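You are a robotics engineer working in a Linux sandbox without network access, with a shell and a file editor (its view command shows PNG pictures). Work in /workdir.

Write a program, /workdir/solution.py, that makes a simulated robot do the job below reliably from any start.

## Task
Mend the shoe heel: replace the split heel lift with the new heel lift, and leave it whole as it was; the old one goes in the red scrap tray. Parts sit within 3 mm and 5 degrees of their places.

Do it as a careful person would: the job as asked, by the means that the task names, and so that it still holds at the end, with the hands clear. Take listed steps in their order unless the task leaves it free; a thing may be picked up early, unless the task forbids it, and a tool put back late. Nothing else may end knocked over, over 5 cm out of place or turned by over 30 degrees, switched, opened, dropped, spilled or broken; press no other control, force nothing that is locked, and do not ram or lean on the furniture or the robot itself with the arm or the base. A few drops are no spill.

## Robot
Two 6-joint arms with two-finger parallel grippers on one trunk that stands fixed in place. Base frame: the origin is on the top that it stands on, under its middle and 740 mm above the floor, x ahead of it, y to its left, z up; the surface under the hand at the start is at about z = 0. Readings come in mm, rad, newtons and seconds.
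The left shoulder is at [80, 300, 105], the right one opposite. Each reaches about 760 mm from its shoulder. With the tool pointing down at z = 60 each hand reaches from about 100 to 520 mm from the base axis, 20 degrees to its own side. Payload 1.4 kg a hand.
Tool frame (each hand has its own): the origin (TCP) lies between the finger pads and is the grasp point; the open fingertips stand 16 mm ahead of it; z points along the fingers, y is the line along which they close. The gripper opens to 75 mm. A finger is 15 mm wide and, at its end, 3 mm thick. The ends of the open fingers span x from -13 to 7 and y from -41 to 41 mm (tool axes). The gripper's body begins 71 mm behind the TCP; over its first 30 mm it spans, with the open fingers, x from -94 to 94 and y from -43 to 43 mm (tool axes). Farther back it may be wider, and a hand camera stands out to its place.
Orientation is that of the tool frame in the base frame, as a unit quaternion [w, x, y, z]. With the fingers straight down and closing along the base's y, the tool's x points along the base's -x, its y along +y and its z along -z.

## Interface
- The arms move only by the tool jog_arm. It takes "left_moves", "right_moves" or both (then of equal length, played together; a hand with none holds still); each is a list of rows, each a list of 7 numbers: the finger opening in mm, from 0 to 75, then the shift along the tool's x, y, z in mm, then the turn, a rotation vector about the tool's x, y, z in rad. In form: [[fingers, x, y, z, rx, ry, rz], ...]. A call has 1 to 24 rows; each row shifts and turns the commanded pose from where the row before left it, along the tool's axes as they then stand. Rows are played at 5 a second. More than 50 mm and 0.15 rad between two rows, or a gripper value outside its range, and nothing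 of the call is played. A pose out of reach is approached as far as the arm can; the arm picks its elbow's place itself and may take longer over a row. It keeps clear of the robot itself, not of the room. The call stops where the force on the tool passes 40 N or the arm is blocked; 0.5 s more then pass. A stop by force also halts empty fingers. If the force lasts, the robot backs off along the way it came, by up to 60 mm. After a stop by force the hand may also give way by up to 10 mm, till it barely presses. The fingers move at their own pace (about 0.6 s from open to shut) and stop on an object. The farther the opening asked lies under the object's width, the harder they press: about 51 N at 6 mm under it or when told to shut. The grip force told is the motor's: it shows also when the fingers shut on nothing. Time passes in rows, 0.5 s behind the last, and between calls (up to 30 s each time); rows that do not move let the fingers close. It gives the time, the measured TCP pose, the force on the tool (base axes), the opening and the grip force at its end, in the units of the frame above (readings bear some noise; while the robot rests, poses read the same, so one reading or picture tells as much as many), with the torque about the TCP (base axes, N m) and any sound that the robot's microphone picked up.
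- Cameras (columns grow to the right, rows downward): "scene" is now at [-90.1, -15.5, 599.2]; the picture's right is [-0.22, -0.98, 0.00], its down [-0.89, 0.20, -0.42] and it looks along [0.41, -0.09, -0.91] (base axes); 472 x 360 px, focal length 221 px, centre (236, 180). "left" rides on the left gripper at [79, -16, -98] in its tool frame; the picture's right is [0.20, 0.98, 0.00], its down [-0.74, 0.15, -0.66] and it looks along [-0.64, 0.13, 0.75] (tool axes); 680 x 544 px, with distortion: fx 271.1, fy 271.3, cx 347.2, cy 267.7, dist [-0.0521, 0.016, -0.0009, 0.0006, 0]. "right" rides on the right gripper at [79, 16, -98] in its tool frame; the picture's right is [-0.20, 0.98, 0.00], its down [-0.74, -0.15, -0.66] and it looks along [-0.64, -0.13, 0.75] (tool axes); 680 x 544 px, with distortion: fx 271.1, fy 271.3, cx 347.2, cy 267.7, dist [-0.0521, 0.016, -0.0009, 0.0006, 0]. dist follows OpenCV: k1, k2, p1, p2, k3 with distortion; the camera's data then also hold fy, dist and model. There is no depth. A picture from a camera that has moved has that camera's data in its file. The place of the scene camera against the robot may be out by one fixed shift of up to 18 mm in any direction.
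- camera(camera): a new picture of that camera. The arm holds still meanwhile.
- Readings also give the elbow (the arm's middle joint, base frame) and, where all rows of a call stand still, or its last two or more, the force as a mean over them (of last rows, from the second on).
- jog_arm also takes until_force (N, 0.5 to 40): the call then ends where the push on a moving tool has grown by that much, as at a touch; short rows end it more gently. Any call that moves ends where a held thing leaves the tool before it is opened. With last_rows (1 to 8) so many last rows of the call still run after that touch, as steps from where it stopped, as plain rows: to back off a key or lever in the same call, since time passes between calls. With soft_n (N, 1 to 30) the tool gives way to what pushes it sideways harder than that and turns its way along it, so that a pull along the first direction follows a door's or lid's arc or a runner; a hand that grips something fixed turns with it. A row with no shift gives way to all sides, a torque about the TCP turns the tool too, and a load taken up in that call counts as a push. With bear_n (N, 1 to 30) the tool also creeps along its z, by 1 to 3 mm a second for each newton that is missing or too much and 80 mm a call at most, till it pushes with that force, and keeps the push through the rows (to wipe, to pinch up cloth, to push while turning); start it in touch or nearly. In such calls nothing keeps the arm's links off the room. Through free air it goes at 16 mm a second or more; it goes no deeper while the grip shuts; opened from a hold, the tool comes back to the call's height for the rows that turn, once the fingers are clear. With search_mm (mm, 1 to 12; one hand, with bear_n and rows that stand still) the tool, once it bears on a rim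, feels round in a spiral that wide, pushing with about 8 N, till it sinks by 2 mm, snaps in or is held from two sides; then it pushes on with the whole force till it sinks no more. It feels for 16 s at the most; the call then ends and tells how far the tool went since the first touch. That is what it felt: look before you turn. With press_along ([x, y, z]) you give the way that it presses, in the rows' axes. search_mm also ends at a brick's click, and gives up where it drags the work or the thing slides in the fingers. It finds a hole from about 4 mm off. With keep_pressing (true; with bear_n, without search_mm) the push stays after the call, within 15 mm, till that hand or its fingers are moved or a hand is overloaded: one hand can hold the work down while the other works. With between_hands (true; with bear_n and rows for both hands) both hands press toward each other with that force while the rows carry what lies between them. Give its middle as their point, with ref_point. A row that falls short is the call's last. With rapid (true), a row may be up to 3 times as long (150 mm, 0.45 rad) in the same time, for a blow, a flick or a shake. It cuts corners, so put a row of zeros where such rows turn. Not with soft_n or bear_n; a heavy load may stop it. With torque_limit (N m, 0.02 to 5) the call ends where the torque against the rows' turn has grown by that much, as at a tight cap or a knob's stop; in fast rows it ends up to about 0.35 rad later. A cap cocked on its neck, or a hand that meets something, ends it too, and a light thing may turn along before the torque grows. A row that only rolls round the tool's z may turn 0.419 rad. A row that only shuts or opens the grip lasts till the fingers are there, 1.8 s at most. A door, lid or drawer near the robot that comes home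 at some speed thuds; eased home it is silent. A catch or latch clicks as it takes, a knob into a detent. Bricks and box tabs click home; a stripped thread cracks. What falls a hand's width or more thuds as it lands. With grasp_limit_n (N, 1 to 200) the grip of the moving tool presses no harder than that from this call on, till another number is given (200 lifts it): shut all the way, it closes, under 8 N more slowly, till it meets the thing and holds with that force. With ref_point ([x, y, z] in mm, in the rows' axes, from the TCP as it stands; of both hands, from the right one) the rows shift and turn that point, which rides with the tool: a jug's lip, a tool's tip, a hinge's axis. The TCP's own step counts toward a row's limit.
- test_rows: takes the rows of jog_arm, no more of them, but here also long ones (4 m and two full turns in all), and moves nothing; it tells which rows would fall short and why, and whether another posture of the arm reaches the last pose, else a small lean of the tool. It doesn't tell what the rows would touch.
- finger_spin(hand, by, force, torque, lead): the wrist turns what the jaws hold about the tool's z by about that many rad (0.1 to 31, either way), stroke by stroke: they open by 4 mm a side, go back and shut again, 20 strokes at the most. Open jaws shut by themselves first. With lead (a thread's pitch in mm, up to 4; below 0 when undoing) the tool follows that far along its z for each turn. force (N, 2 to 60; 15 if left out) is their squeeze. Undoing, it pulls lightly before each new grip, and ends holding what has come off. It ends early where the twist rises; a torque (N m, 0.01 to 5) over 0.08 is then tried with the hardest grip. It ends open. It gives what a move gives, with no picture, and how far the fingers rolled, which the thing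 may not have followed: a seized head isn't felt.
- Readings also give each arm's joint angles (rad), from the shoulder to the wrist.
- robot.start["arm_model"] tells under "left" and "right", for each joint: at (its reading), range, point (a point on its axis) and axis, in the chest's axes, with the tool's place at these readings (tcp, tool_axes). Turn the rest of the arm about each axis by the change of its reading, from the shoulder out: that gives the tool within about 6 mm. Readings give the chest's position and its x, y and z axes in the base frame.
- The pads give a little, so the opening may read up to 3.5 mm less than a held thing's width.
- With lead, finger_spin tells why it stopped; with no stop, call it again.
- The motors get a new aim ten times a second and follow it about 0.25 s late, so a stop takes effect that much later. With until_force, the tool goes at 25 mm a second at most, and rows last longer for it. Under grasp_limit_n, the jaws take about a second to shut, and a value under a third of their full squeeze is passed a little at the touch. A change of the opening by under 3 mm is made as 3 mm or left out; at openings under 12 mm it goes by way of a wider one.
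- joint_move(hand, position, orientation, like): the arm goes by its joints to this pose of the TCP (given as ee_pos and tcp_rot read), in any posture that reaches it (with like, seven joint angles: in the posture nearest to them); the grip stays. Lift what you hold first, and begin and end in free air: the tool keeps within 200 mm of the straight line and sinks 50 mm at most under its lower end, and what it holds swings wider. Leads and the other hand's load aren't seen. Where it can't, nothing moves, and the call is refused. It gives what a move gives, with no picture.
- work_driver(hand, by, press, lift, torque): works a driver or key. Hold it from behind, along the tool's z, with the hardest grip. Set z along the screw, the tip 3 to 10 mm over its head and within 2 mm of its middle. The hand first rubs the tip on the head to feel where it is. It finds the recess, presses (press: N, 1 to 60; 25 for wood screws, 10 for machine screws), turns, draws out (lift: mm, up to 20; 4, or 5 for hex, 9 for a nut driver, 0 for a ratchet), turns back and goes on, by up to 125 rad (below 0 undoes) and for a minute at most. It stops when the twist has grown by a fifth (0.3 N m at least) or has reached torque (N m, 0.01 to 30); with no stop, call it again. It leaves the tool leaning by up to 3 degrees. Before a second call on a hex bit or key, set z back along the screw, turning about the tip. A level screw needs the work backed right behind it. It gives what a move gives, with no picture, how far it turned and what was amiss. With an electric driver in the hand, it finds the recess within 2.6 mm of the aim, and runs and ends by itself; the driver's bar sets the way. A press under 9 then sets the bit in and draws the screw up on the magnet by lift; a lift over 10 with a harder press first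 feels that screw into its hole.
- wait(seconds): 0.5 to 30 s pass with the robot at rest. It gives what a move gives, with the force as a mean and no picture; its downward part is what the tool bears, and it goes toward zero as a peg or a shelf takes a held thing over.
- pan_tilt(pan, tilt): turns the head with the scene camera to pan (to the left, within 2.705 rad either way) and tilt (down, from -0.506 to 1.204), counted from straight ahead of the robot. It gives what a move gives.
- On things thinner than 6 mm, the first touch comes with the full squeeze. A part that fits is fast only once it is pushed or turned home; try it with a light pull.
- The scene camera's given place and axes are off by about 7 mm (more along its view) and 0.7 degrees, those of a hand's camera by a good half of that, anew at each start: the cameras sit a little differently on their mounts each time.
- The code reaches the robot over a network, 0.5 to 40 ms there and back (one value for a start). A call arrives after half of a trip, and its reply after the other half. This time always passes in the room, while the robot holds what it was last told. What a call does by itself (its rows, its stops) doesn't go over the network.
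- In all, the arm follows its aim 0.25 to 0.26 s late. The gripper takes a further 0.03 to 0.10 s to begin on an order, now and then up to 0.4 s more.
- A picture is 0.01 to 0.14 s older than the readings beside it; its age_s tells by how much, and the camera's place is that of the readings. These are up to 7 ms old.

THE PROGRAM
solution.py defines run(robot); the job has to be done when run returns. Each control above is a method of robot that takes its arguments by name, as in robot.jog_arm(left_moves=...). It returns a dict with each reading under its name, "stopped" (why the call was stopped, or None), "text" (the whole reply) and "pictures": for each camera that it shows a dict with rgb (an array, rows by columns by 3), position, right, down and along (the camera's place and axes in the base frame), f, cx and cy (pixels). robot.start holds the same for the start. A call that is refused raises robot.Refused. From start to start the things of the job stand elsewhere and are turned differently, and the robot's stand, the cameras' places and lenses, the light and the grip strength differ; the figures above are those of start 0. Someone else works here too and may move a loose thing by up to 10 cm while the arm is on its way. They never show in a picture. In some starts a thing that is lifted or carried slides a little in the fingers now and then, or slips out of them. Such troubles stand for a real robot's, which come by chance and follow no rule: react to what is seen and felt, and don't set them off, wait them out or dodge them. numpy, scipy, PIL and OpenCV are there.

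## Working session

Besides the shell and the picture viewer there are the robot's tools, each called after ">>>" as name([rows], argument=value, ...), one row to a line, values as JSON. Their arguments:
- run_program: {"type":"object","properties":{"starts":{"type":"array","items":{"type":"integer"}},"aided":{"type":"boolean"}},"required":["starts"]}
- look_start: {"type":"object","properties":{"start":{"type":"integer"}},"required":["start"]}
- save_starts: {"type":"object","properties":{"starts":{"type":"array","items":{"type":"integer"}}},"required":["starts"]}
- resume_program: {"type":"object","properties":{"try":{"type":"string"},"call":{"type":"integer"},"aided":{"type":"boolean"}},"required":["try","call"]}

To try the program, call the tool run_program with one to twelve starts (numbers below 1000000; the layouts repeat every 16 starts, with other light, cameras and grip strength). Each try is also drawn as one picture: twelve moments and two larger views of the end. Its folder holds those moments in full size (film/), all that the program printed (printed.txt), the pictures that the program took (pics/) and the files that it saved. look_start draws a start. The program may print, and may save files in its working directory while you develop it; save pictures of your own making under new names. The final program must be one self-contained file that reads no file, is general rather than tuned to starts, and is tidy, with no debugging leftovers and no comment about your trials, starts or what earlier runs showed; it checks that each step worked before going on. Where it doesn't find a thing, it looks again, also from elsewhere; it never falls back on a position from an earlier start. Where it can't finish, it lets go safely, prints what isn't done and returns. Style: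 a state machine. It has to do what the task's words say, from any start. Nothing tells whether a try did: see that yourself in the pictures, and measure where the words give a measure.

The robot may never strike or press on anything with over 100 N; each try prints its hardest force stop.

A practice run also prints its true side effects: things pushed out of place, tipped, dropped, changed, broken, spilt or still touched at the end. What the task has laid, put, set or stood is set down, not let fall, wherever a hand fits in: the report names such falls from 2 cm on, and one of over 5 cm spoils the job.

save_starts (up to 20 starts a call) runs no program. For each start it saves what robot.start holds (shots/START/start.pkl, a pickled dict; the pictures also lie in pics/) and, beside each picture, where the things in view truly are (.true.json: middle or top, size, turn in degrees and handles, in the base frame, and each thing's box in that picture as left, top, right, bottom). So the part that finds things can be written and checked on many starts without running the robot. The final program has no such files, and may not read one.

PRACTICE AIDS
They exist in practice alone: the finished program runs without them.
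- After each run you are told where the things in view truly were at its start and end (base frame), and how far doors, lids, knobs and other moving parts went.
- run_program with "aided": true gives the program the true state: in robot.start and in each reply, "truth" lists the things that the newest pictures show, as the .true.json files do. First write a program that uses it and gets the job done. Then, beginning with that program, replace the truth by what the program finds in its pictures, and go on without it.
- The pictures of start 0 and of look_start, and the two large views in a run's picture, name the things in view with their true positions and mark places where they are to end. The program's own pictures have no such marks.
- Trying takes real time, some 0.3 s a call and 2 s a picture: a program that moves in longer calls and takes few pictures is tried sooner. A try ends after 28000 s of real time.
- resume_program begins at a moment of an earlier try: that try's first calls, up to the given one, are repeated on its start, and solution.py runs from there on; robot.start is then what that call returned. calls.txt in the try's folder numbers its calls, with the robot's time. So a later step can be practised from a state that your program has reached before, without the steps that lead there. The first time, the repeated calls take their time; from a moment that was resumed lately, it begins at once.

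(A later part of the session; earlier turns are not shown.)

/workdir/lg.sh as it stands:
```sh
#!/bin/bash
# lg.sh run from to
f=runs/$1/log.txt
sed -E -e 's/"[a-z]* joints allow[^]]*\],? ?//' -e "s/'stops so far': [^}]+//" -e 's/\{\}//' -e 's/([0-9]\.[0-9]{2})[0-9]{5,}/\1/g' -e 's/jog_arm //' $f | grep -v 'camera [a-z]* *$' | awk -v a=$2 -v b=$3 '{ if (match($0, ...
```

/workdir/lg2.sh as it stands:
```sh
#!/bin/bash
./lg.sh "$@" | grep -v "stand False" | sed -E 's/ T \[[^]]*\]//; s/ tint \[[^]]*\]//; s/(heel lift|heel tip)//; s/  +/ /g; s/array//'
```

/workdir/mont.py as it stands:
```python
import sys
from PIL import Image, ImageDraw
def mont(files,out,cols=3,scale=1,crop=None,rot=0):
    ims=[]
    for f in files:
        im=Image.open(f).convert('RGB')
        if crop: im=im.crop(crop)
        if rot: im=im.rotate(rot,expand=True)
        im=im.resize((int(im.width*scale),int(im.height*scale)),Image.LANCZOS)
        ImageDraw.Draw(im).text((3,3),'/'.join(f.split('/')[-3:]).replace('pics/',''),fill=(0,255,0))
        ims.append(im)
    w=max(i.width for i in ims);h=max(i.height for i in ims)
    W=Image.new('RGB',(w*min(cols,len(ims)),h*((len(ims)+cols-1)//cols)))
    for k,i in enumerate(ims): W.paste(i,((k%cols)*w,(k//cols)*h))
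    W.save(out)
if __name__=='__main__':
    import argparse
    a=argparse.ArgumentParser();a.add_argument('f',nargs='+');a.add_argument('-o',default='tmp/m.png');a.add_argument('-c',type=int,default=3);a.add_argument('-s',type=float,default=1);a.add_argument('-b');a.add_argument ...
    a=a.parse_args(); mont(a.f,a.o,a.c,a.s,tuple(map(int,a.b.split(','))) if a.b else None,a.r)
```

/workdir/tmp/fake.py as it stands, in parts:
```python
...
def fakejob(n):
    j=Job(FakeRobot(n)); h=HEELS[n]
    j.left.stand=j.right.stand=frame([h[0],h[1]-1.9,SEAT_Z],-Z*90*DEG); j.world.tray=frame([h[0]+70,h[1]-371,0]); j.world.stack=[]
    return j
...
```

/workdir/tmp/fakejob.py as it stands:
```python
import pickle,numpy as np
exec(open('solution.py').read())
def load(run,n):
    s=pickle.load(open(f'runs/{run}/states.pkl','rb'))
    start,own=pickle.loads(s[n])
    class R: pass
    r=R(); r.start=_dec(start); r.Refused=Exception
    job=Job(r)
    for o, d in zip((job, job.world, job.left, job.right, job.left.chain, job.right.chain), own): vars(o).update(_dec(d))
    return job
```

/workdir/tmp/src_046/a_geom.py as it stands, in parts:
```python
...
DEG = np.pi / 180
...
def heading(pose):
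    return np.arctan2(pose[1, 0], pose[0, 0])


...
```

>>> run_program(starts=[161,168,169,170,171,172,173,174,175], aided=true)

```text
start 161: the program ran to its end; ended at 516 s after 346 calls; force stops 0; side effects: heel split was dropped, not set down; picture: runs/050_start161/film.png
truly, at the start (base frame, mm): new heel lift middle [216.0, 308.0, 6.0], turned 168.0 degrees; sound heel lift middle [250.0, 171.0, 120.0], turned -90.0 degrees; rubber heel tip middle [250.0, 170.0, 132.0], turned -90.0 degrees; split heel lift middle [250.0, 171.0, 108.0], turned -90.0 degrees; red scrap tray top [320.0, -200.0, 4.0], turned -90.0 degrees; red scrap tray middle [320.0, -200.0, 15.0], turned -90.0 degrees; mended loafer middle [578.0, -287.0, 44.0], turned -82.0 degrees; lift board middle [310.0, 400.0, 8.0], turned -90.0 degrees; narrow heel lift middle [312.0, 450.0, 22.0], turned 0.0 degrees; leaflet middle [518.0, 473.0, 133.0], turned -98.0 degrees; mended loafer middle [682.0, -273.0, 44.0], turned -82.0 degrees
truly, at the end (base frame, mm): new heel lift middle [251.0, 171.0, 108.0], turned -90.0 degrees; sound heel lift middle [251.0, 171.0, 120.0], turned -90.0 degrees; rubber heel tip middle [250.0, 170.0, 132.0], turned -90.0 degrees; split heel lift middle [322.0, -201.0, 10.0], turned -159.0 degrees; red scrap tray top [320.0, -200.0, 4.0], turned -90.0 degrees; narrow heel lift middle [315.0, 457.0, 22.0], turned -7.0 degrees; lift board middle [310.0, 400.0, 8.0], turned -90.0 degrees
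park: the rubber heel tip slipped out of the fingers
park: the sound heel lift slipped out of the fingers
scrap: the split heel lift slipped out of the fingers
park: the new heel lift slipped out of the fingers
pick_up: the left hand met something
The heel is mended and the split lift lies in the tray.
survey:rubber#0 take_off:rubber#10 park:rubber#23 [DROP [186. 551. 166.] -> [([164.0, 562.0, 6.0], 71, 180)]]! recover:rubber#28 search:rubber#31 (holes 1) take_off:sound#33 park:sound#44 [DROP [289. 216. 173.] -> [([278.0, 398.0, 18.0], 131, 163)]]! recover:sound#48 search:sound#51 take_off:split#74 scrap:split#97 [DROP [ 303. -205.  146.] -> [([313.0, -197.0, 10.0], -158, 0)]]! recover:split#105 search:split#108 pick_up:split#110 scrap:split#121 pick_up:new#134 park:new#148 [DROP [234. 362.  76.] -> [([231.0, 332.0, 6.0], -173, 0)]]! recover:new#152 search:new#155 pick_up:new#157! recover:new#164 pick_up:new#167 park:new#178 pick_up:new#189 put_on:new#202 pick_up:sound#222 put_on:sound#236 pick_up:rubber#251 (holes 1) turn_over:rubber#263 pick_up:rubber#276 (holes 0) park:rubber#289 pick_up:rubber#300 (holes 0) put_on:rubber#311 press_home:#328 finish:#342

start 168: the program ran to its end; ended at 509 s after 330 calls; force stops 1, the hardest at 40 N; side effects: none; picture: runs/050_start168/film.png
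truly, at the start (base frame, mm): new heel lift middle [171.0, 220.0, 12.0], turned 117.0 degrees; sound heel lift middle [250.0, 171.0, 120.0], turned -90.0 degrees; rubber heel tip middle [250.0, 170.0, 132.0], turned -90.0 degrees; split heel lift middle [250.0, 171.0, 108.0], turned -90.0 degrees; red scrap tray top [320.0, -200.0, 4.0], turned -90.0 degrees; leaflet middle [551.0, 323.0, 133.0], turned -109.0 degrees; red scrap tray middle [320.0, -200.0, 15.0], turned -90.0 degrees; lift board middle [310.0, 400.0, 8.0], turned -90.0 degrees; mended loafer middle [578.0, -287.0, 44.0], turned -82.0 degrees; narrow heel lift middle [312.0, 450.0, 22.0], turned 0.0 degrees; mended loafer middle [682.0, -273.0, 44.0], turned -82.0 degrees
truly, at the end (base frame, mm): new heel lift middle [249.0, 171.0, 108.0], turned -90.0 degrees; sound heel lift middle [250.0, 171.0, 120.0], turned -90.0 degrees; rubber heel tip middle [250.0, 170.0, 132.0], turned -91.0 degrees; split heel lift middle [325.0, -197.0, 10.0], turned -161.0 degrees; red scrap tray top [320.0, -199.0, 4.0], turned -90.0 degrees; narrow heel lift middle [312.0, 450.0, 22.0], turned 0.0 degrees; lift board middle [310.0, 400.0, 8.0], turned -90.0 degrees
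park: the rubber heel tip slipped out of the fingers
park: the sound heel lift slipped out of the fingers
scrap: the split heel lift slipped out of the fingers
put_on: the sound heel lift slipped out of the fingers
put_on: the rubber heel tip slipped out of the fingers
The heel is mended and the split lift lies in the tray.
survey:rubber#0 take_off:rubber#11 park:rubber#24 [DROP [183. 569.  66.] -> [([195.0, 563.0, 6.0], 72, 0)]]! recover:rubber#31 search:rubber#34 (holes 0) take_off:sound#36 park:sound#47! recover:sound#53 search:sound#56 take_off:split#58 scrap:split#77 [DROP [ 306. -207.   34.] -> [([315.0, -200.0, 10.0], -163, 0)]]! recover:split#86 search:split#89 pick_up:split#91 scrap:split#102 pick_up:new#115 draw_out:new#118 pick_up:new#134 park:new#155 pick_up:new#167 put_on:new#182 pick_up:sound#198 put_on:sound#215 [DROP [211. 552.  73.] -> [([216.0, 584.0, 17.0], 78, 0)]]! recover:sound#219 search:sound#222 pick_up:sound#224 put_on:sound#237 pick_up:rubber#257 (holes 0) put_on:rubber#271 [DROP [238. 551.  73.] -> [([233.0, 571.0, 6.0], 91, 0)]]! recover:rubber#275 search:rubber#278 (holes 0) pick_up:rubber#280 (holes 0) put_on:rubber#295 press_home:#313 finish:#326

start 169: the program ran to its end; ended at 343 s after 249 calls; force stops 0; side effects: none; picture: runs/050_start169/film.png
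truly, at the start (base frame, mm): new heel lift middle [215.0, 220.0, 6.0], turned -91.0 degrees; sound heel lift middle [250.0, 21.0, 120.0], turned -90.0 degrees; rubber heel tip middle [250.0, 20.0, 132.0], turned -90.0 degrees; split heel lift middle [250.0, 21.0, 108.0], turned -90.0 degrees; red scrap tray top [320.0, -350.0, 4.0], turned -90.0 degrees; narrow heel lift middle [312.0, 300.0, 22.0], turned 0.0 degrees; lift board middle [310.0, 250.0, 8.0], turned -90.0 degrees; red scrap tray middle [320.0, -350.0, 15.0], turned -90.0 degrees; leaflet middle [635.0, 338.0, 133.0], turned -87.0 degrees; mended loafer middle [578.0, -437.0, 44.0], turned -82.0 degrees; mended loafer middle [682.0, -423.0, 44.0], turned -82.0 degrees
truly, at the end (base frame, mm): new heel lift middle [250.0, 21.0, 108.0], turned -89.0 degrees; sound heel lift middle [249.0, 20.0, 120.0], turned -90.0 degrees; rubber heel tip middle [250.0, 20.0, 132.0], turned -91.0 degrees; split heel lift middle [321.0, -355.0, 10.0], turned 167.0 degrees; red scrap tray top [320.0, -350.0, 4.0], turned -90.0 degrees; red scrap tray middle [320.0, -350.0, 15.0], turned -90.0 degrees
park: the rubber heel tip slipped out of the fingers
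take_off: the sound heel lift slipped out of the fingers
park: the sound heel lift slipped out of the fingers
put_on: the sound heel lift slipped out of the fingers
The heel is mended and the split lift lies in the tray.
survey:rubber#0 take_off:rubber#10 park:rubber#26 [DROP [221. 529.  72.] -> [([246.0, 499.0, 6.0], 43, 0)]]! recover:rubber#31 search:rubber#34 (holes 0) take_off:sound#36 [DROP [266.  23. 189.] -> [([250.0, 21.0, 120.0], -92, 0)]]! recover:sound#49 search:sound#52 take_off:sound#54 park:sound#65 [DROP [149. 582.  62.] -> [([152.0, 580.0, 6.0], 56, 0)]]! recover:sound#72 search:sound#75 take_off:split#77 scrap:split#95 pick_up:new#110 put_on:new#123 pick_up:sound#144 put_on:sound#162 [DROP [367. 154.  76.] -> [([375.0, 192.0, 11.0], -46, 8)]]! recover:sound#167 search:sound#170 pick_up:sound#174 put_on:sound#187 pick_up:rubber#204 (holes 0) put_on:rubber#216 press_home:#230 finish:#245

start 170: the program ran to its end; ended at 404 s after 289 calls; force stops 0; side effects: none; picture: runs/050_start170/film.png
truly, at the start (base frame, mm): new heel lift middle [403.0, 280.0, 6.0], turned -179.0 degrees; sound heel lift middle [250.0, 71.0, 120.0], turned -90.0 degrees; rubber heel tip middle [250.0, 70.0, 132.0], turned -90.0 degrees; split heel lift middle [250.0, 71.0, 108.0], turned -90.0 degrees; red scrap tray top [320.0, -300.0, 4.0], turned -90.0 degrees; red scrap tray middle [320.0, -300.0, 15.0], turned -90.0 degrees; narrow heel lift middle [312.0, 350.0, 22.0], turned 0.0 degrees; lift board middle [310.0, 300.0, 8.0], turned -90.0 degrees; leaflet middle [568.0, 348.0, 133.0], turned -96.0 degrees; mended loafer middle [578.0, -387.0, 44.0], turned -82.0 degrees; mended loafer middle [682.0, -373.0, 44.0], turned -82.0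 degrees
truly, at the end (base frame, mm): new heel lift middle [250.0, 71.0, 108.0], turned -89.0 degrees; sound heel lift middle [250.0, 71.0, 120.0], turned -90.0 degrees; rubber heel tip middle [250.0, 70.0, 132.0], turned -90.0 degrees; split heel lift middle [317.0, -305.0, 10.0], turned 179.0 degrees; red scrap tray top [320.0, -300.0, 4.0], turned -90.0 degrees; narrow heel lift middle [312.0, 350.0, 22.0], turned 0.0 degrees
park: the rubber heel tip slipped out of the fingers
scrap: the split heel lift slipped out of the fingers
park: the new heel lift slipped out of the fingers
park: the new heel lift slipped out of the fingers
The heel is mended and the split lift lies in the tray.
survey:rubber#0 take_off:rubber#10 park:rubber#22 [DROP [171. 571.  71.] -> [([182.0, 558.0, 6.0], 71, 0)]]! recover:rubber#29 search:rubber#32 (holes 0) take_off:sound#34 park:sound#45 take_off:split#56 scrap:split#78 [DROP [266.  48. 187.] -> [([250.0, 71.0, 108.0], -88, 0)]]! recover:split#82 search:split#85 take_off:split#89 scrap:split#102 pick_up:new#115 park:new#127 [DROP [305. 479.  77.] -> [([326.0, 448.0, 6.0], -126, 0)]]! recover:new#131 search:new#134 pick_up:new#136 park:new#147 [DROP [304. 452.  80.] -> [([326.0, 449.0, 6.0], -126, 0)]]! recover:new#151 search:new#154 pick_up:new#156 park:new#167 pick_up:new#177 put_on:new#190 pick_up:sound#207 put_on:sound#219 pick_up:rubber#239 (holes 0) put_on:rubber#251 press_home:#269 finish:#285

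start 171: the program ran to its end; ended at 491 s after 334 calls; force stops 0; side effects: none; picture: runs/050_start171/film.png
truly, at the start (base frame, mm): new heel lift middle [343.0, 168.0, 11.0], turned -6.0 degrees; sound heel lift middle [250.0, 71.0, 120.0], turned -90.0 degrees; rubber heel tip middle [250.0, 70.0, 132.0], turned -90.0 degrees; split heel lift middle [250.0, 71.0, 108.0], turned -90.0 degrees; red scrap tray top [320.0, -300.0, 4.0], turned -90.0 degrees; red scrap tray middle [320.0, -300.0, 15.0], turned -90.0 degrees; narrow heel lift middle [307.0, 344.0, 22.0], turned -6.0 degrees; lift board middle [300.0, 294.0, 8.0], turned -96.0 degrees; leaflet middle [550.0, 328.0, 133.0], turned -86.0 degrees; mended loafer middle [578.0, -387.0, 44.0], turned -82.0 degrees; mended loafer middle [682.0, -373.0, 44.0], turned -82.0 degrees
truly, at the end (base frame, mm): new heel lift middle [251.0, 70.0, 108.0], turned -90.0 degrees; sound heel lift middle [251.0, 70.0, 120.0], turned -90.0 degrees; rubber heel tip middle [250.0, 70.0, 132.0], turned -90.0 degrees; split heel lift middle [319.0, -298.0, 10.0], turned 179.0 degrees; red scrap tray top [320.0, -300.0, 4.0], turned -90.0 degrees; narrow heel lift middle [307.0, 344.0, 22.0], turned -6.0 degrees; lift board middle [300.0, 294.0, 8.0], turned -96.0 degrees
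park: the rubber heel tip slipped out of the fingers
scrap: the split heel lift slipped out of the fingers
scrap: the split heel lift slipped out of the fingers
park: the rubber heel tip slipped out of the fingers
The heel is mended and the split lift lies in the tray.
survey:rubber#0 take_off:rubber#10 park:rubber#24 [DROP [305. 139. 173.] -> [([342.0, 142.0, 15.0], -11, 159)]]! recover:rubber#28 search:rubber#31 (holes 1) take_off:sound#33 park:sound#44 take_off:split#54 scrap:split#72 [DROP [ 342. -112.  180.] -> [([373.0, -81.0, 6.0], -108, 0)]]! recover:split#76 search:split#79 pick_up:split#81 draw_out:split#83 pick_up:split#94 scrap:split#108 [DROP [ 314. -300.   65.] -> [([321.0, -298.0, 10.0], 179, 0)]]! recover:split#114 search:split#117 pick_up:split#119 scrap:split#130 pick_up:rubber#143 (holes 1) park:rubber#155 [DROP [358. 306.  82.] -> [([375.0, 288.0, 6.0], 25, 180)]]! recover:rubber#159 search:rubber#162 (holes 1) pick_up:new#164 put_on:new#175 pick_up:sound#189 put_on:sound#201 pick_up:rubber#217 (holes 1) park:rubber#228 pick_up:rubber#239 (holes 1) turn_over:rubber#252 pick_up:rubber#265 (holes 0) park:rubber#281 pick_up:rubber#291 (holes 0) put_on:rubber#302 press_home:#317 finish:#330

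start 172: the program ran to its end; ended at 540 s after 347 calls; force stops 0; side effects: none; picture: runs/050_start172/film.png
truly, at the start (base frame, mm): new heel lift middle [248.0, 52.0, 6.0], turned 112.0 degrees; sound heel lift middle [200.0, -29.0, 120.0], turned -90.0 degrees; rubber heel tip middle [200.0, -30.0, 132.0], turned -90.0 degrees; split heel lift middle [200.0, -29.0, 108.0], turned -90.0 degrees; red scrap tray top [270.0, -400.0, 4.0], turned -90.0 degrees; leaflet middle [526.0, 205.0, 133.0], turned -95.0 degrees; narrow heel lift middle [262.0, 250.0, 22.0], turned 0.0 degrees; lift board middle [260.0, 200.0, 8.0], turned -90.0 degrees; red scrap tray middle [270.0, -400.0, 15.0], turned -90.0 degrees; mended loafer middle [528.0, -487.0, 44.0], turned -82.0 degrees; mended loafer middle [632.0, -473.0, 44.0], turned -82.0 degrees
truly, at the end (base frame, mm): new heel lift middle [478.0, -106.0, 6.0], turned -175.0 degrees; sound heel lift middle [366.0, 301.0, 6.0], turned -12.0 degrees; rubber heel tip middle [290.0, 533.0, 6.0], turned 44.0 degrees; split heel lift middle [271.0, -407.0, 10.0], turned 149.0 degrees; red scrap tray top [270.0, -400.0, 4.0], turned -90.0 degrees; red scrap tray middle [270.0, -400.0, 15.0], turned -90.0 degrees
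park: the sound heel lift slipped out of the fingers
put_on: the new heel lift slipped out of the fingers
put_on: the new heel lift slipped out of the fingers
pick_up: the new heel lift is not where it was
pick_up: the new heel lift is not where it was
pick_up: the left hand met something
pick_up: the left hand met something
pick_up: the fingers did not close on the new heel lift
pick_up: the right hand met something
pick_up: the new heel lift is not where it was
pick_up: the new heel lift is not where it was
pick_up: the fingers did not close on the new heel lift
pick_up: the left hand met something
pick_up: the new heel lift is not where it was
Not done: put the new heel lift on; put the sound heel lift on; put the rubber heel tip on; press the tip home; check the mended heel.
survey:rubber#0 take_off:rubber#10 park:rubber#25 take_off:sound#36 park:sound#48 [DROP [377. 338.  75.] -> [([366.0, 301.0, 6.0], -12, 0)]]! recover:sound#52 search:sound#55 take_off:split#57 scrap:split#70 pick_up:new#83 park:new#98 pick_up:new#109 put_on:new#127 [DROP [315. -83. 132.] -> [([330.0, -95.0, 6.0], -92, 0)]]! recover:new#131 search:new#134 pick_up:new#136 put_on:new#148 [DROP [217. -33. 193.] -> [([478.0, -106.0, 6.0], -175, 180)]]! recover:new#152 search:new#155 pick_up:new#159! recover:new#165 pick_up:new#168! recover:new#174 pick_up:new#177! recover:new#199 pick_up:new#202! recover:new#217 pick_up:new#220! recover:new#237 pick_up:new#240! recover:new#255 pick_up:new#258! recover:new#272 pick_up:new#275! recover:new#284 pick_up:new#287! recover:new#303 pick_up:new#306! recover:new#326 pick_up:new#329! recover:new#339 recover:new#342

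start 173: the program ran to its end; ended at 504 s after 335 calls; force stops 0; side effects: none; picture: runs/050_start173/film.png
truly, at the start (base frame, mm): new heel lift middle [326.0, 24.0, 12.0], turned 56.0 degrees; sound heel lift middle [250.0, 71.0, 120.0], turned -90.0 degrees; rubber heel tip middle [250.0, 70.0, 132.0], turned -90.0 degrees; split heel lift middle [250.0, 71.0, 108.0], turned -90.0 degrees; red scrap tray top [320.0, -300.0, 4.0], turned -90.0 degrees; narrow heel lift middle [312.0, 350.0, 22.0], turned 0.0 degrees; red scrap tray middle [320.0, -300.0, 15.0], turned -90.0 degrees; lift board middle [310.0, 300.0, 8.0], turned -90.0 degrees; leaflet middle [543.0, 341.0, 133.0], turned -88.0 degrees; mended loafer middle [578.0, -387.0, 44.0], turned -82.0 degrees; mended loafer middle [682.0, -373.0, 44.0], turned -82.0 degrees
truly, at the end (base frame, mm): new heel lift middle [250.0, 71.0, 108.0], turned -90.0 degrees; sound heel lift middle [250.0, 70.0, 120.0], turned -90.0 degrees; rubber heel tip middle [250.0, 70.0, 132.0], turned -91.0 degrees; split heel lift middle [319.0, -301.0, 10.0], turned -179.0 degrees; red scrap tray top [320.0, -300.0, 4.0], turned -90.0 degrees; narrow heel lift middle [311.0, 350.0, 22.0], turned 0.0 degrees; lift board middle [310.0, 300.0, 8.0], turned -90.0 degrees
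park: the rubber heel tip slipped out of the fingers
put_on: the new heel lift slipped out of the fingers
put_on: the new heel lift slipped out of the fingers
turn_over: the rubber heel tip slipped out of the fingers
The heel is mended and the split lift lies in the tray.
survey:rubber#0 take_off:rubber#10 park:rubber#23 [DROP [313. 160. 117.] -> [([307.0, 123.0, 12.0], -5, 167)]]! recover:rubber#27 search:rubber#30 (holes 1) take_off:sound#32 park:sound#43 take_off:split#53 scrap:split#74 search:new#88 pick_up:new#96 draw_out:new#99 pick_up:new#114 put_on:new#128 [DROP [324.  18. 154.] -> [([367.0, 23.0, 6.0], 20, 0)]]! recover:new#132 search:new#135 pick_up:new#137 park:new#148 pick_up:new#159 put_on:new#170 [DROP [347. 205.  76.] -> [([381.0, 246.0, 11.0], -44, 7)]]! recover:new#175 search:new#178 pick_up:new#180 put_on:new#193 pick_up:sound#210 put_on:sound#222 pick_up:rubber#238 (holes 1) turn_over:rubber#255 [DROP [357. 189.  97.] -> [([460.0, 113.0, 6.0], -146, 0)]]! recover:rubber#259 search:rubber#262 (holes 0) pick_up:rubber#266 (holes 0) park:rubber#278 pick_up:rubber#289 (holes 0) put_on:rubber#300 press_home:#317 finish:#331

start 174: the program ran to its end; ended at 387 s after 280 calls; force stops 0; side effects: heel split was dropped, not set down; picture: runs/050_start174/film.png
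truly, at the start (base frame, mm): new heel lift middle [339.0, 242.0, 6.0], turned 54.0 degrees; sound heel lift middle [250.0, 171.0, 120.0], turned -90.0 degrees; rubber heel tip middle [250.0, 170.0, 132.0], turned -90.0 degrees; split heel lift middle [250.0, 171.0, 108.0], turned -90.0 degrees; red scrap tray top [320.0, -200.0, 4.0], turned -90.0 degrees; red scrap tray middle [320.0, -200.0, 15.0], turned -90.0 degrees; lift board middle [310.0, 400.0, 8.0], turned -90.0 degrees; mended loafer middle [578.0, -287.0, 44.0], turned -82.0 degrees; narrow heel lift middle [312.0, 450.0, 22.0], turned 0.0 degrees; leaflet middle [622.0, 354.0, 133.0], turned -100.0 degrees; mended loafer middle [682.0, -273.0, 44.0], turned -82.0 degrees
truly, at the end (base frame, mm): new heel lift middle [250.0, 170.0, 108.0], turned -90.0 degrees; sound heel lift middle [250.0, 171.0, 120.0], turned -90.0 degrees; rubber heel tip middle [250.0, 170.0, 132.0], turned -90.0 degrees; split heel lift middle [321.0, -207.0, 10.0], turned -160.0 degrees; red scrap tray top [322.0, -205.0, 4.0], turned -90.0 degrees; narrow heel lift middle [312.0, 450.0, 22.0], turned 0.0 degrees; lift board middle [310.0, 400.0, 8.0], turned -90.0 degrees
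park: the rubber heel tip slipped out of the fingers
scrap: the split heel lift slipped out of the fingers
park: the new heel lift slipped out of the fingers
put_on: the sound heel lift slipped out of the fingers
The heel is mended and the split lift lies in the tray.
survey:rubber#0 take_off:rubber#10 park:rubber#23 [DROP [231. 511.  74.] -> [([241.0, 468.0, 10.0], 29, 9)]]! recover:rubber#28 search:rubber#31 (holes 0) take_off:sound#33 park:sound#44 take_off:split#54 scrap:split#77 [DROP [ 303. -214.  173.] -> [([318.0, -192.0, 10.0], -156, 0)]]! recover:split#84 search:split#87 pick_up:split#89 scrap:split#100 search:new#113 pick_up:new#120 park:new#132 [DROP [322. 425.  85.] -> [([332.0, 369.0, 21.0], 60, 17)]]! recover:new#136 search:new#139 pick_up:new#150 search:new#152 pick_up:new#154 search:new#156 pick_up:new#158 search:new#160 pick_up:new#162 put_on:new#173 pick_up:sound#189 put_on:sound#201 [DROP [317. 292.  82.] -> [([308.0, 313.0, 22.0], -34, 0)]]! recover:sound#205 search:sound#208 pick_up:sound#210 put_on:sound#221 pick_up:rubber#236 (holes 0) put_on:rubber#247 press_home:#263 finish:#276

start 175: the program ran to its end; ended at 747 s after 436 calls; force stops 0; side effects: none; picture: runs/050_start175/film.png
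truly, at the start (base frame, mm): new heel lift middle [286.0, 200.0, 6.0], turned -168.0 degrees; sound heel lift middle [250.0, 71.0, 120.0], turned -90.0 degrees; rubber heel tip middle [250.0, 70.0, 132.0], turned -90.0 degrees; split heel lift middle [250.0, 71.0, 108.0], turned -90.0 degrees; red scrap tray top [320.0, -300.0, 4.0], turned -90.0 degrees; red scrap tray middle [320.0, -300.0, 15.0], turned -90.0 degrees; leaflet middle [554.0, 362.0, 133.0], turned -73.0 degrees; lift board middle [289.0, 351.0, 8.0], turned -58.0 degrees; narrow heel lift middle [264.0, 394.0, 22.0], turned 32.0 degrees; mended loafer middle [578.0, -387.0, 44.0], turned -82.0 degrees; mended loafer middle [682.0, -373.0, 44.0], turned -82.0 degrees
truly, at the end (base frame, mm): new heel lift middle [250.0, 70.0, 108.0], turned -90.0 degrees; sound heel lift middle [250.0, 71.0, 120.0], turned -90.0 degrees; rubber heel tip middle [250.0, 70.0, 132.0], turned -91.0 degrees; split heel lift middle [318.0, -307.0, 10.0], turned 177.0 degrees; red scrap tray top [320.0, -300.0, 4.0], turned -90.0 degrees; narrow heel lift middle [253.0, 393.0, 22.0], turned 15.0 degrees; lift board middle [289.0, 351.0, 8.0], turned -58.0 degrees
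park: the rubber heel tip slipped out of the fingers
search: the rubber heel tip is nowhere to be seen
park: the new heel lift slipped out of the fingers
pick_up: the sound heel lift is not where it was
put_on: the sound heel lift slipped out of the fingers
The heel is mended and the split lift lies in the tray.
survey:rubber#0 take_off:rubber#10 park:rubber#25 [DROP [300. 443.  72.] -> [([314.0, 393.0, 19.0], 24, 30)]]! recover:rubber#30 search:rubber#33! recover:rubber#115 search:rubber#118 (holes 0) take_off:sound#177 park:sound#188 take_off:split#198 scrap:split#221 pick_up:new#235 park:new#247 [DROP [283. 451.  76.] -> [([306.0, 446.0, 15.0], -135, 19)]]! recover:new#251 search:new#254 pick_up:new#256 draw_out:new#258 pick_up:new#270 park:new#281 pick_up:new#291 put_on:new#304 pick_up:sound#323! recover:sound#328 pick_up:sound#331 put_on:sound#346 [DROP [318. 469.  77.] -> [([306.0, 482.0, 6.0], 17, 0)]]! recover:sound#350 search:sound#353 pick_up:sound#355 put_on:sound#366 pick_up:rubber#384 (holes 0) put_on:rubber#398 press_home:#418 finish:#432
```

```bash
cd /workdir; ./lg2.sh 050_start172 155 202 | cut -c1-170 | head -56; echo; ./lg2.sh 050_start168 1 400 | grep -B8 -A3 "stopped" | cut -c1-220
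```

```text
 #155 250.6 left 3 [211.5, -22.0, 192.6] F [-1.53, 2.55, -2.35] g 75.0 0.1 
== search new t=250.6 #155
 #156 252.7 left 7 [206.6, 12.1, 212.2] F [0.85, -2.48, 1.87] g 75.0 0.1 
 stand True 0.91/144 [217. -27.8 102. ] -89.8 off [ 0. 0. -0.2 -2.7 0.1 -0.1] 
 inspect new [216.1 -31.3 128.3] left
 sighted 0.79/84 0.38/79 0.45/82 0.45/82 []
 #158 254.5 left 4 [207.4, 11.8, 188.8] F [1.38, -2.44, 1.97] g 75.0 0.0 
 stand True 0.90/146 [216.4 -28.5 102. ] -89.9 off [ 0. 0. -0.1 -2.6 0.1 -0.1] 
 inspect new [216.1 -31.3 103.3] left
 sighted 0.89/84 0.44/84 0.39/74 0.49/83 [(0.89, [213.0, -20.0, 100.0], 4)]
 tracked new 2 [212.7 -20.5 99.6]
== pick_up new t=254.5 #159
 #160 256.4 left 4 [202.5, 21.6, 187.4] F [0.99, -2.25, 1.84] g 75.0 0.0 
 stand True 0.90/150 [216.5 -28.9 102. ] -90.0 off [ 0. 0. -0.1 -2.8 0.3 -0.1] 
 inspect new [212.7 -20.5 99.6] left
 sighted 0.89/84 0.44/72 0.44/85 0.61/41 [(0.89, [213.0, -21.0, 99.0], 3)]
 tracked new 1 [212.7 -20.7 99. ]
 grips left [(9.6, 5, 0, 15), (9.2, 5, 0, 10), (9.1, 5, 0, 20), (8.6, 5, 0, 25)]
 grips right [(0.1, 4, 90, 0), (0.1, 4, -90, 0), (-0.5, 3, -90, 5), (-0.5, 2, 90, 5)]
 #162 259.0 left 7 [207.6, -10.9, 161.1] F [-1.1, 2.7, -1.9] g 75.0 0.0 
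 part new 0.83/82 (([214.6, -20.2, 100.5]), -91, 1, [-1.00, 0.02, -0.10])
 #164 260.6 left 5 [208.2, -11.4, 136.6] F [0.53, -2.9, 1.07] g 75.0 0.1 
 part new 0.75/82 None
 sighted 0.75/82 0.50/82 0.37/82 0.24/78 []
 !! Trouble('the new is not where it was') 
== recover new t=260.6 #165
 #166 261.8 joint_move left 0 [208.4, -11.7, 136.4] F [-0.9, 0.1, -0.6] g 75.0 0.1 
 #167 262.9 left 3 [208.4, -11.7, 136.4] F [-0.56, 0.6, -0.42] g 75.0 0.1 
 #168 264.6 left 6 [207.8, -11.2, 180.3] F [-1.36, 2.96, -2.15] g 75.0 0.0 
== pick_up new t=264.6 #168
 #169 266.6 left 7 [205.7, 22.4, 188.2] F [1.01, -2.09, 1.64] g 75.0 0.0 
 stand True 0.89/150 [216.7 -29.1 102. ] -89.7 off [ 0. 0. -0.1 -2.7 0.2 -0.1] 
 inspect new [214.6 -20.2 100.5] left
 sighted 0.90/84 0.41/67 0.44/85 0.47/83 [(0.9, [213.0, -21.0, 99.0], 3)]
 tracked new 1 [213.2 -21.2 98.6]
 grips left [(5.0, 5, 0, 15), (4.5, 5, 0, 10), (4.5, 5, 0, 20), (4.0, 5, 0, 25)]
 grips right [(1.1, 3, 180, 0), (0.4, 4, 90, 0), (0.4, 4, -90, 0), (-0.3, 3, 90, 5)]
 #171 269.2 left 7 [209.5, -11.9, 161.9] F [-1.14, 2.87, -2.08] g 75.0 0.0 
 part new 0.81/82 (([213.1, -20.3, 101.1]), -90, 1, [-1.01, 0.02, -0.10])
 #173 270.8 left 5 [207.6, -9.3, 135.0] F [1.25, -2.61, 1.09] g 75.0 0.0 
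 part new 0.74/82 None
 sighted 0.75/82 0.47/82 0.38/82 0.29/82 []
 !! Trouble('the new is not where it was') 
== recover new t=270.8 #174
 #175 272.0 joint_move left 0 [207.5, -9.4, 134.9] F [-0.6, -0.1, -0.2] g 75.0 0.1 
 #176 273.1 left 3 [207.7, -9.3, 134.9] F [-0.18, 0.42, -0.53] g 75.0 0.2 
 #177 274.8 left 6 [208.4, -10.2, 180.3] F [-1.63, 2.8, -2.03] g 75.0 0.1 
== pick_up new t=274.8 #177
 #178 276.8 left 7 [205.0, 22.7, 189.9] F [0.47, -2.41, 1.5] g 75.0 0.1 
 stand True 0.90/150 [216.1 -29. 102. ] -89.9 off [ 0. 0. -0.1 -2.7 0.1 -0.1] 
 inspect new [213.1 -20.3 101.1] left
 sighted 0.89/84 0.41/75 0.38/62 0.48/83 [(0.89, [215.0, -24.0, 95.0], 2)]
 tracked new 1 [214.6 -24.2 95. ]
 grips left [(6.0, 3, 90, 15), (4.7, 2, 90, 20), (4.5, 4, -90, -10), (2.3, 7, 0, 15)]
 grips right [(4.4, 6, 180, 0), (3.8, 5, 180, 5), (3.1, 4, 180, 10), (2.8, 6, 90, 0)]
 #180 280.9 left 14 [205.7, -14.0, 159.8] F [0.31, -0.14, 0.72] g 75.0 0.1 

 held sound 0.93/83 tips [ 5. -0.7 5.2] rot [ -0.2 -14.3 -0.1]
 stand True 0.95/131 [244.8 168.2 102.6] -94.7 off [ 0. -0. -0.2 2.9 0.6 0.2] held@stand [ 1.4 0. 67.2] [-0.1 -0.6 -0.2]
== park sound t=74.0 #47
 #48 79.9 left 24 [300.8, 413.6, 72.9] F [-2.5, -1.9, -1.6] g 55.1 56.7 
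 #49 83.8 left 17 [184.1, 565.0, 184.2] F [-1.08, -2.11, -2.05] g 55.1 57.3 
 held sound 0.93/83 tips [ 5.1 -0.6 5. ] rot [ -0.6 -14.2 -0. ]
 #51 87.2 left 13 [88.1, 618.5, 66.4] F [0.0, -0.18, 0.89] g 55.1 58.1 
 held sound 0.92/83 tips [ 5.3 -0.6 4.9] rot [ -0.4 -14.3 -0.4]
 #53 89.4 left 7 [87.8, 621.2, 32.9] F [0.2, -0.6, 3.0] g 0.0 43.9 {'stopped': 'stopped in row 5 (left hand): the held thing left the tool; the commanded pose is now the measure
 !! Trouble('the sound slipped out of the fingers') 
== recover sound t=89.4 #53
 #54 90.1 joint_move left 0 [88.0, 621.3, 33.1] F [0.1, 0.6, 0.9] g 0.0 44.6 
--
 part new 0.88/86 (([174.3, 218.6, 6.7]), 119, 12, [0.03, -0.03, -0.0])
 #127 207.9 right 6 [171.6, 211.2, 52.4] F [0.07, 2.57, 0.67] g 0.0 44.6 
 approach err [ 0.1 2. 10.5]
 #128 208.7 joint_move right 0 [171.7, 211.3, 52.3] F [0.1, -0.6, -0.2] g 0.0 44.5 
 #129 210.2 right 5 [172.2, 212.9, 43.6] F [0.25, 1.37, 0.59] g 0.0 45.0 
 push (12,) 2.9 lag [ -1. 7. 19. -23. -2. -3.]
 #130 211.8 right 5 [172.6, 215.3, 38.9] F [-0.16, 1.57, 2.05] g 0.0 44.7 
 push (12,) 7.1 lag [ -3. 9. 30. -30. -0. -1.]
 #131 214.4 right 12 [154.0, 182.7, 33.5] F [0.6, -1.1, -0.3] g 0.0 0.0 {'stopped': 'stopped in row 11 (right hand): the force on the tool passed its limit at 40 N (the readin
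 #132 215.2 joint_move right 0 [154.5, 182.8, 33.5] F [-0.4, -1.7, -0.8] g 0.0 0.0 
 #133 217.8 right 10 [155.7, 182.9, 125.0] F [-0.67, -3.14, -1.51] g 0.0 0.2 
 #134 219.3 right 3 [155.9, 183.0, 125.5] F [-0.7, -3.09, -1.74] g 74.9 0.0 
```

```bash
cd /workdir && cat >> tmp/lib.py <<'E'
def logpics(run):
    """logged call number -> picture file"""
    fs=sorted([f for f in glob.glob(f'runs/{run}/pics/*.png') if not os.path.basename(f).startswith('000')],key=lambda f:int(os.path.basename(f).split('_')[0]))
    seq=[]
    for l in open(f'runs/{run}/log.txt'):
        if ' camera ' in l and l.strip().startswith('#'): seq.append(int(l.split()[0][1:]))
        if 'DROP' in l: seq+=[-1,-1]
    return dict(zip(seq,fs[-len(seq):]))
E
cat > tmp/t.py <<'E'
exec(open('tmp/lib.py').read())
import mont
p=logpics('050_start172'); ks=[k for k in p if 155<k<190]; print(ks)
mont.mont([p[k] for k in ks[:9]],'tmp/m.png',3,0.6)
E
python3 - < tmp/t.py
```

```text
[157, 159, 161, 163, 165, 170, 172, 174, 179, 181, 183, 185, 188]
```

View /workdir/tmp/m.png

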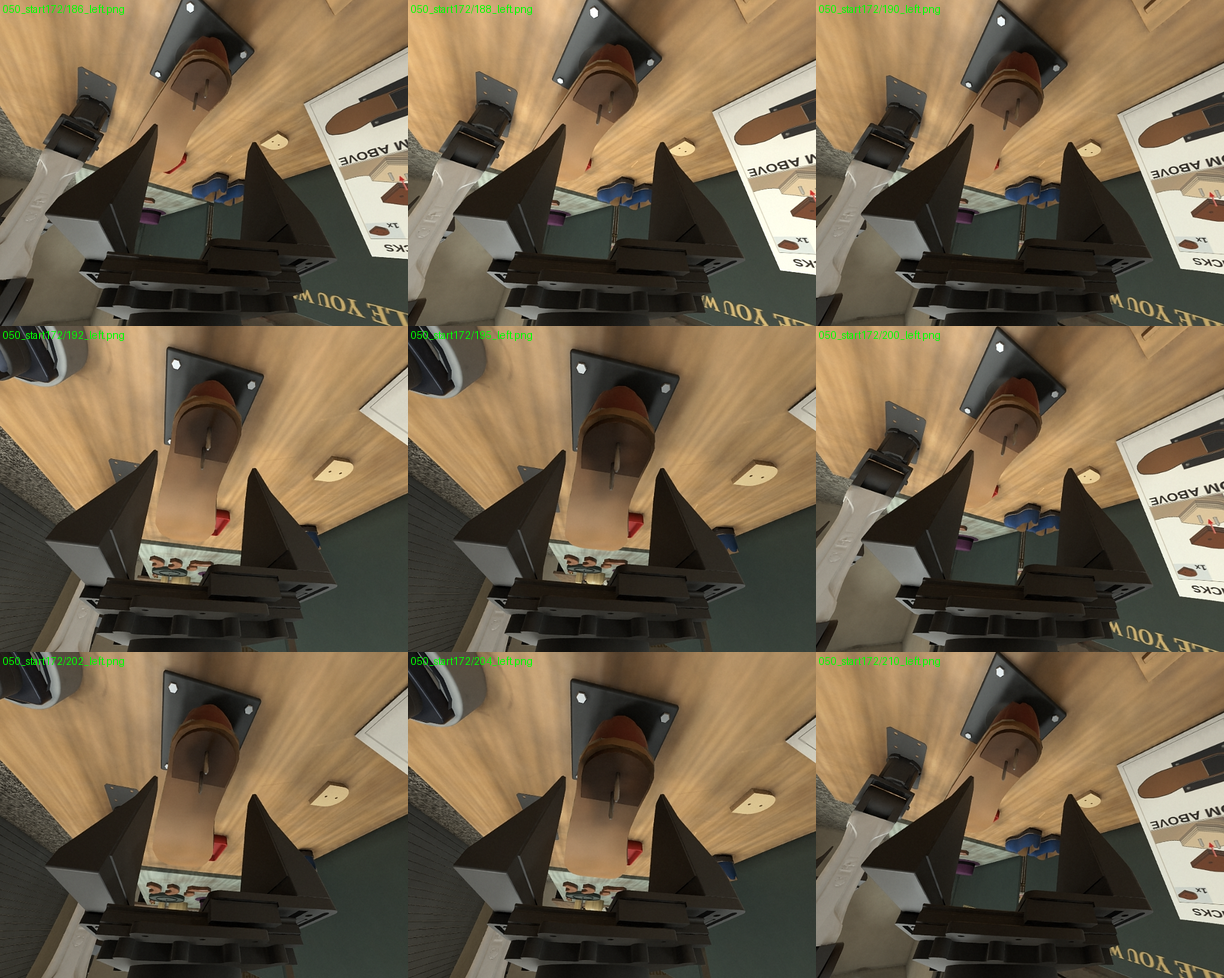

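```bash
cd /workdir && ./lg2.sh 050_start168 115 137 | cut -c1-150; grep "#131" runs/050_start168/log.txt | cut -c1-600; cat > tmp/t.py <<'E'
exec(open('tmp/lib.py').read())
import mont
p=logpics('050_start168'); ks=[k for k in p if 115<k<140]; print(ks)
mont.mont([p[k] for k in ks[:4]],'tmp/m.png',2,0.9)
E
python3 - < tmp/t.py; ls runs/050_start168/film
```

```text
== pick_up new t=172.0 #115
 #116 176.8 right 20 [-15.3, -572.0, 183.3] F [0.14, 1.95, -1.61] g 75.1 0.2 
 #117 181.4 left 20 [170.1, 268.8, 142.3] F [1.6, -0.01, 0.55] g 74.5 0.1 
 stand True 0.91/68 [240.1 160.1 102.5] -95.1 off [ 0. -0.1 -0.1 0.9 0.6 0.2] 
 inspect new [180.2 247.1 0.2] left
 sighted 0.99/77 0.70/61 0.46/86 0.31/87 [(0.99, [168.0, 218.0, 3.0], 15)]
 tracked new 1 [167.8 217.9 2.9]
 grips left []
 grips right []
== draw_out new t=181.4 #118
 #119 183.9 left 5 [167.1, 239.6, 127.9] F [0.08, 0.88, 1.61] g 74.5 0.1 
 stand True 0.89/71 [241.6 161.1 101.9] -94.9 off [ 0. -0.1 -0.1 1.3 0.7 0.2] 
 inspect new [166.3 218.5 15. ] left
 #121 192.1 left 22 [-13.1, 578.0, 187.5] F [0.05, -2.27, -2.14] g 74.5 0.2 
 #122 193.7 right 3 [-16.0, -572.3, 183.7] F [0.53, 1.37, -1.22] g 0.0 44.3 
 #123 199.3 right 24 [478.2, -359.9, 215.9] F [-3.2, 1.3, -2.9] g 0.0 44.3 
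 #124 204.7 right 24 [158.8, 207.8, 104.5] F [-0.2, 3.9, 0.8] g 0.0 44.2 
 #125 206.0 right 4 [157.8, 208.8, 74.3] F [0.08, 0.71, 0.61] g 0.0 44.3 
 part new 0.88/86 (([174.3, 218.6, 6.7]), 119, 12, [0.03, -0.03, -0.0])
 #127 207.9 right 6 [171.6, 211.2, 52.4] F [0.07, 2.57, 0.67] g 0.0 44.6 
 approach err [ 0.1 2. 10.5]
 #128 208.7 joint_move right 0 [171.7, 211.3, 52.3] F [0.1, -0.6, -0.2] g 0.0 44.5 
 #129 210.2 right 5 [172.2, 212.9, 43.6] F [0.25, 1.37, 0.59] g 0.0 45.0 
 push (12,) 2.9 lag [ -1. 7. 19. -23. -2. -3.]
 #130 211.8 right 5 [172.6, 215.3, 38.9] F [-0.16, 1.57, 2.05] g 0.0 44.7 
 push (12,) 7.1 lag [ -3. 9. 30. -30. -0. -1.]
 #131 214.4 right 12 [154.0, 182.7, 33.5] F [0.6, -1.1, -0.3] g 0.0 0.0 {'stopped': 'stopped in row 11 (right hand): the force on the tool passed its 
 #132 215.2 joint_move right 0 [154.5, 182.8, 33.5] F [-0.4, -1.7, -0.8] g 0.0 0.0 
 #133 217.8 right 10 [155.7, 182.9, 125.0] F [-0.67, -3.14, -1.51] g 0.0 0.2 
 #134 219.3 right 3 [155.9, 183.0, 125.5] F [-0.7, -3.09, -1.74] g 74.9 0.0 
== pick_up new t=219.3 #134
 #135 224.9 right 24 [464.5, -366.6, 204.5] F [2.8, 0.2, 1.8] g 74.9 0.0 
 #136 230.3 right 24 [-13.6, -574.0, 183.3] F [0.05, -2.53, 1.44] g 74.9 0.1 
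 #137 235.8 left 24 [124.9, 157.0, 134.2] F [1.1, 0.8, 1.5] g 74.5 0.1 
   #131 214.4 jog_arm right 12 [154.0, 182.7, 33.5] F [0.6, -1.1, -0.3] T [-0.01, 0.01, -0.01] g 0.0 0.0 {'stopped': 'stopped in row 11 (right hand): the force on the tool passed its limit at 40 N (the readings are from after the stop); the commanded pose is now the measured one', 'stopped in row 11 (right hand)': 'the force on the tool passed its limit at 40 N (the readings are from after the stop); the commanded pose is now the measured one'}
[118, 120, 126, 139]
00_0s.png
01_17s.png
02_43s.png
03_80s.png
04_105s.png
05_137s.png
06_161s.png
07_205s.png
08_258s.png
09_356s.png
10_424s.png
11_509s.png
```

View /workdir/tmp/m.png

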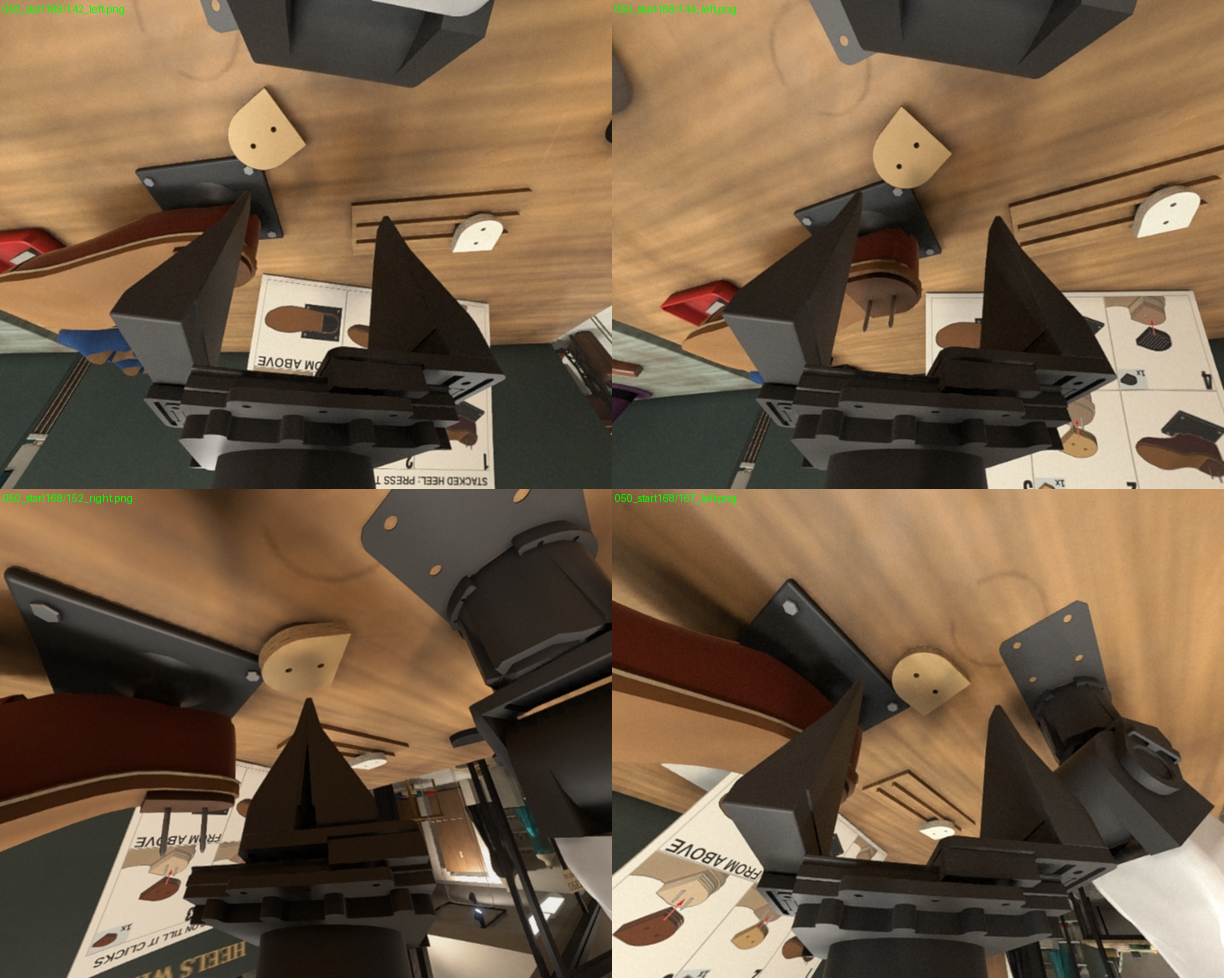

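```bash
cd /workdir && grep -l "== draw_out" runs/0[23]*/log.txt runs/04*/log.txt runs/05*/log.txt | tr '\n' ' '; echo; for r in $(grep -l "== draw_out" runs/0[23]*/log.txt | tail -8); do echo $r; awk '/== draw_out/{f=1;print;next} /^==/{f=0} f' $r | grep -E "jog_arm (left|right) 12 |push|approach" | cut -c1-130|tail -2; done; cat > tmp/t.py <<'E'
exec(open('tmp/fakejob.py').read())
job=load('050_start168',134)
h=job.right; print(h.reply['right_elbow'], h.motors, h.tool, h.stand[:3,3], job.left.stand[:3,3], heading(h.stand)/DEG)
print(h.chain.points, h.chain.stops)
E
python3 - < tmp/t.py
```

```text
runs/026_start13/log.txt runs/026_start8/log.txt runs/028_start40/log.txt runs/028_start45/log.txt runs/030_start56/log.txt runs/030_start61/log.txt runs/032_start120/log.txt runs/032_start125/log.txt runs/033_start103/log.txt runs/033_start104/log.txt runs/033_start97/log.txt runs/036_start141/log.txt runs/048_start161/log.txt runs/048_start162/log.txt runs/048_start167/log.txt runs/049_start161/log.txt runs/050_start168/log.txt runs/050_start171/log.txt runs/050_start173/log.txt runs/050_start175/log.txt 
runs/030_start56/log.txt
      push (12,) 8.7 lag [ -2.  24.  50. -75.  -2.  -3.]
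   #117 216.7 jog_arm left 12 [181.6, 273.3, 17.5] F [-5.2, -7.7, 7.7] T [-0.1, 0.05, 0.05] g 0.0 44.4 
runs/030_start61/log.txt
      push (12,) 11.1 lag [  7.  35.  25. -47.  30.  -1.]
   #114 167.9 jog_arm left 12 [397.9, 7.4, 29.8] F [-5.0, 0.7, 3.4] T [0.01, -0.01, -0.01] g 0.0 39.6 
runs/032_start120/log.txt
   #116 203.8 jog_arm left 12 [218.2, 322.8, 28.9] F [-2.3, -2.2, 6.7] T [-0.07, 0.1, 0.08] g 0.0 44.5 
   #118 207.4 jog_arm left 12 [220.2, 321.6, 129.5] F [-1.74, -0.37, -1.73] T [-0.01, -0.07, 0.0] g 0.0 44.5 
runs/032_start125/log.txt
      push (12,) 11.9 lag [ -0.  44.  26. -50.  10.  -0.]
   #109 178.3 jog_arm left 12 [398.0, 5.1, 29.5] F [-6.4, 1.2, 4.1] T [0.02, -0.03, 0.01] g 0.0 43.6 
runs/033_start103/log.txt
   #178 323.2 jog_arm right 12 [219.0, 219.1, 26.8] F [-2.9, -5.5, 4.4] T [0.01, -0.02, -0.05] g 0.0 45.6 
   #180 326.9 jog_arm right 12 [220.4, 222.7, 143.2] F [-1.06, -3.2, -0.83] T [0.04, -0.03, -0.01] g 0.0 45.9 
runs/033_start104/log.txt
      push (12,) 7.0 lag [ -1.  17.  41. -61.  -4.  -4.]
   #135 234.5 jog_arm left 12 [205.6, 302.3, 29.0] F [-2.0, -3.8, 5.4] T [-0.02, 0.12, 0.05] g 0.0 44.8 
runs/033_start97/log.txt
      push (12,) 11.6 lag [  0.  34.  38. -22.   1.  -3.]
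   #207 311.3 jog_arm left 12 [320.7, 280.1, 24.6] F [2.7, -1.9, 4.8] T [-0.05, -0.04, 0.0] g 0.0 45.7 
runs/036_start141/log.txt
      push (12,) 11.8 lag [  2.  39.  35. -56.  15.   1.]
   #105 171.0 jog_arm left 12 [395.4, 8.7, 29.6] F [-4.8, 0.8, 3.7] T [0.0, -0.06, 0.01] g 0.0 43.7 
[95.9, -128.9, 319.0] [1.4 0.6 1.  1.  1.6 0.4] [[ -0.6  -0.8   0.2 154.7]
 [ -0.7   0.6   0.4 181.2]
 [ -0.4   0.1  -0.9 125.5]
 [  0.    0.    0.    1. ]] [252.3 169.5 101.3] [241.6 161.1 101.9] -87.2918933328914
[[  59.8 -299.9   64.1]
 [  79.8 -299.7  105. ]
 [ 193.6 -298.6  343.2]
 [ 445.1 -296.1  363. ]
 [ 484.  -295.7  288.7]
 [ 444.3 -295.4  253.7]] [[-2.6 -1.5  0.  -1.5  0.  -2.1]
 [ 3.   2.1  3.1  1.5  3.1  2.1]]
```

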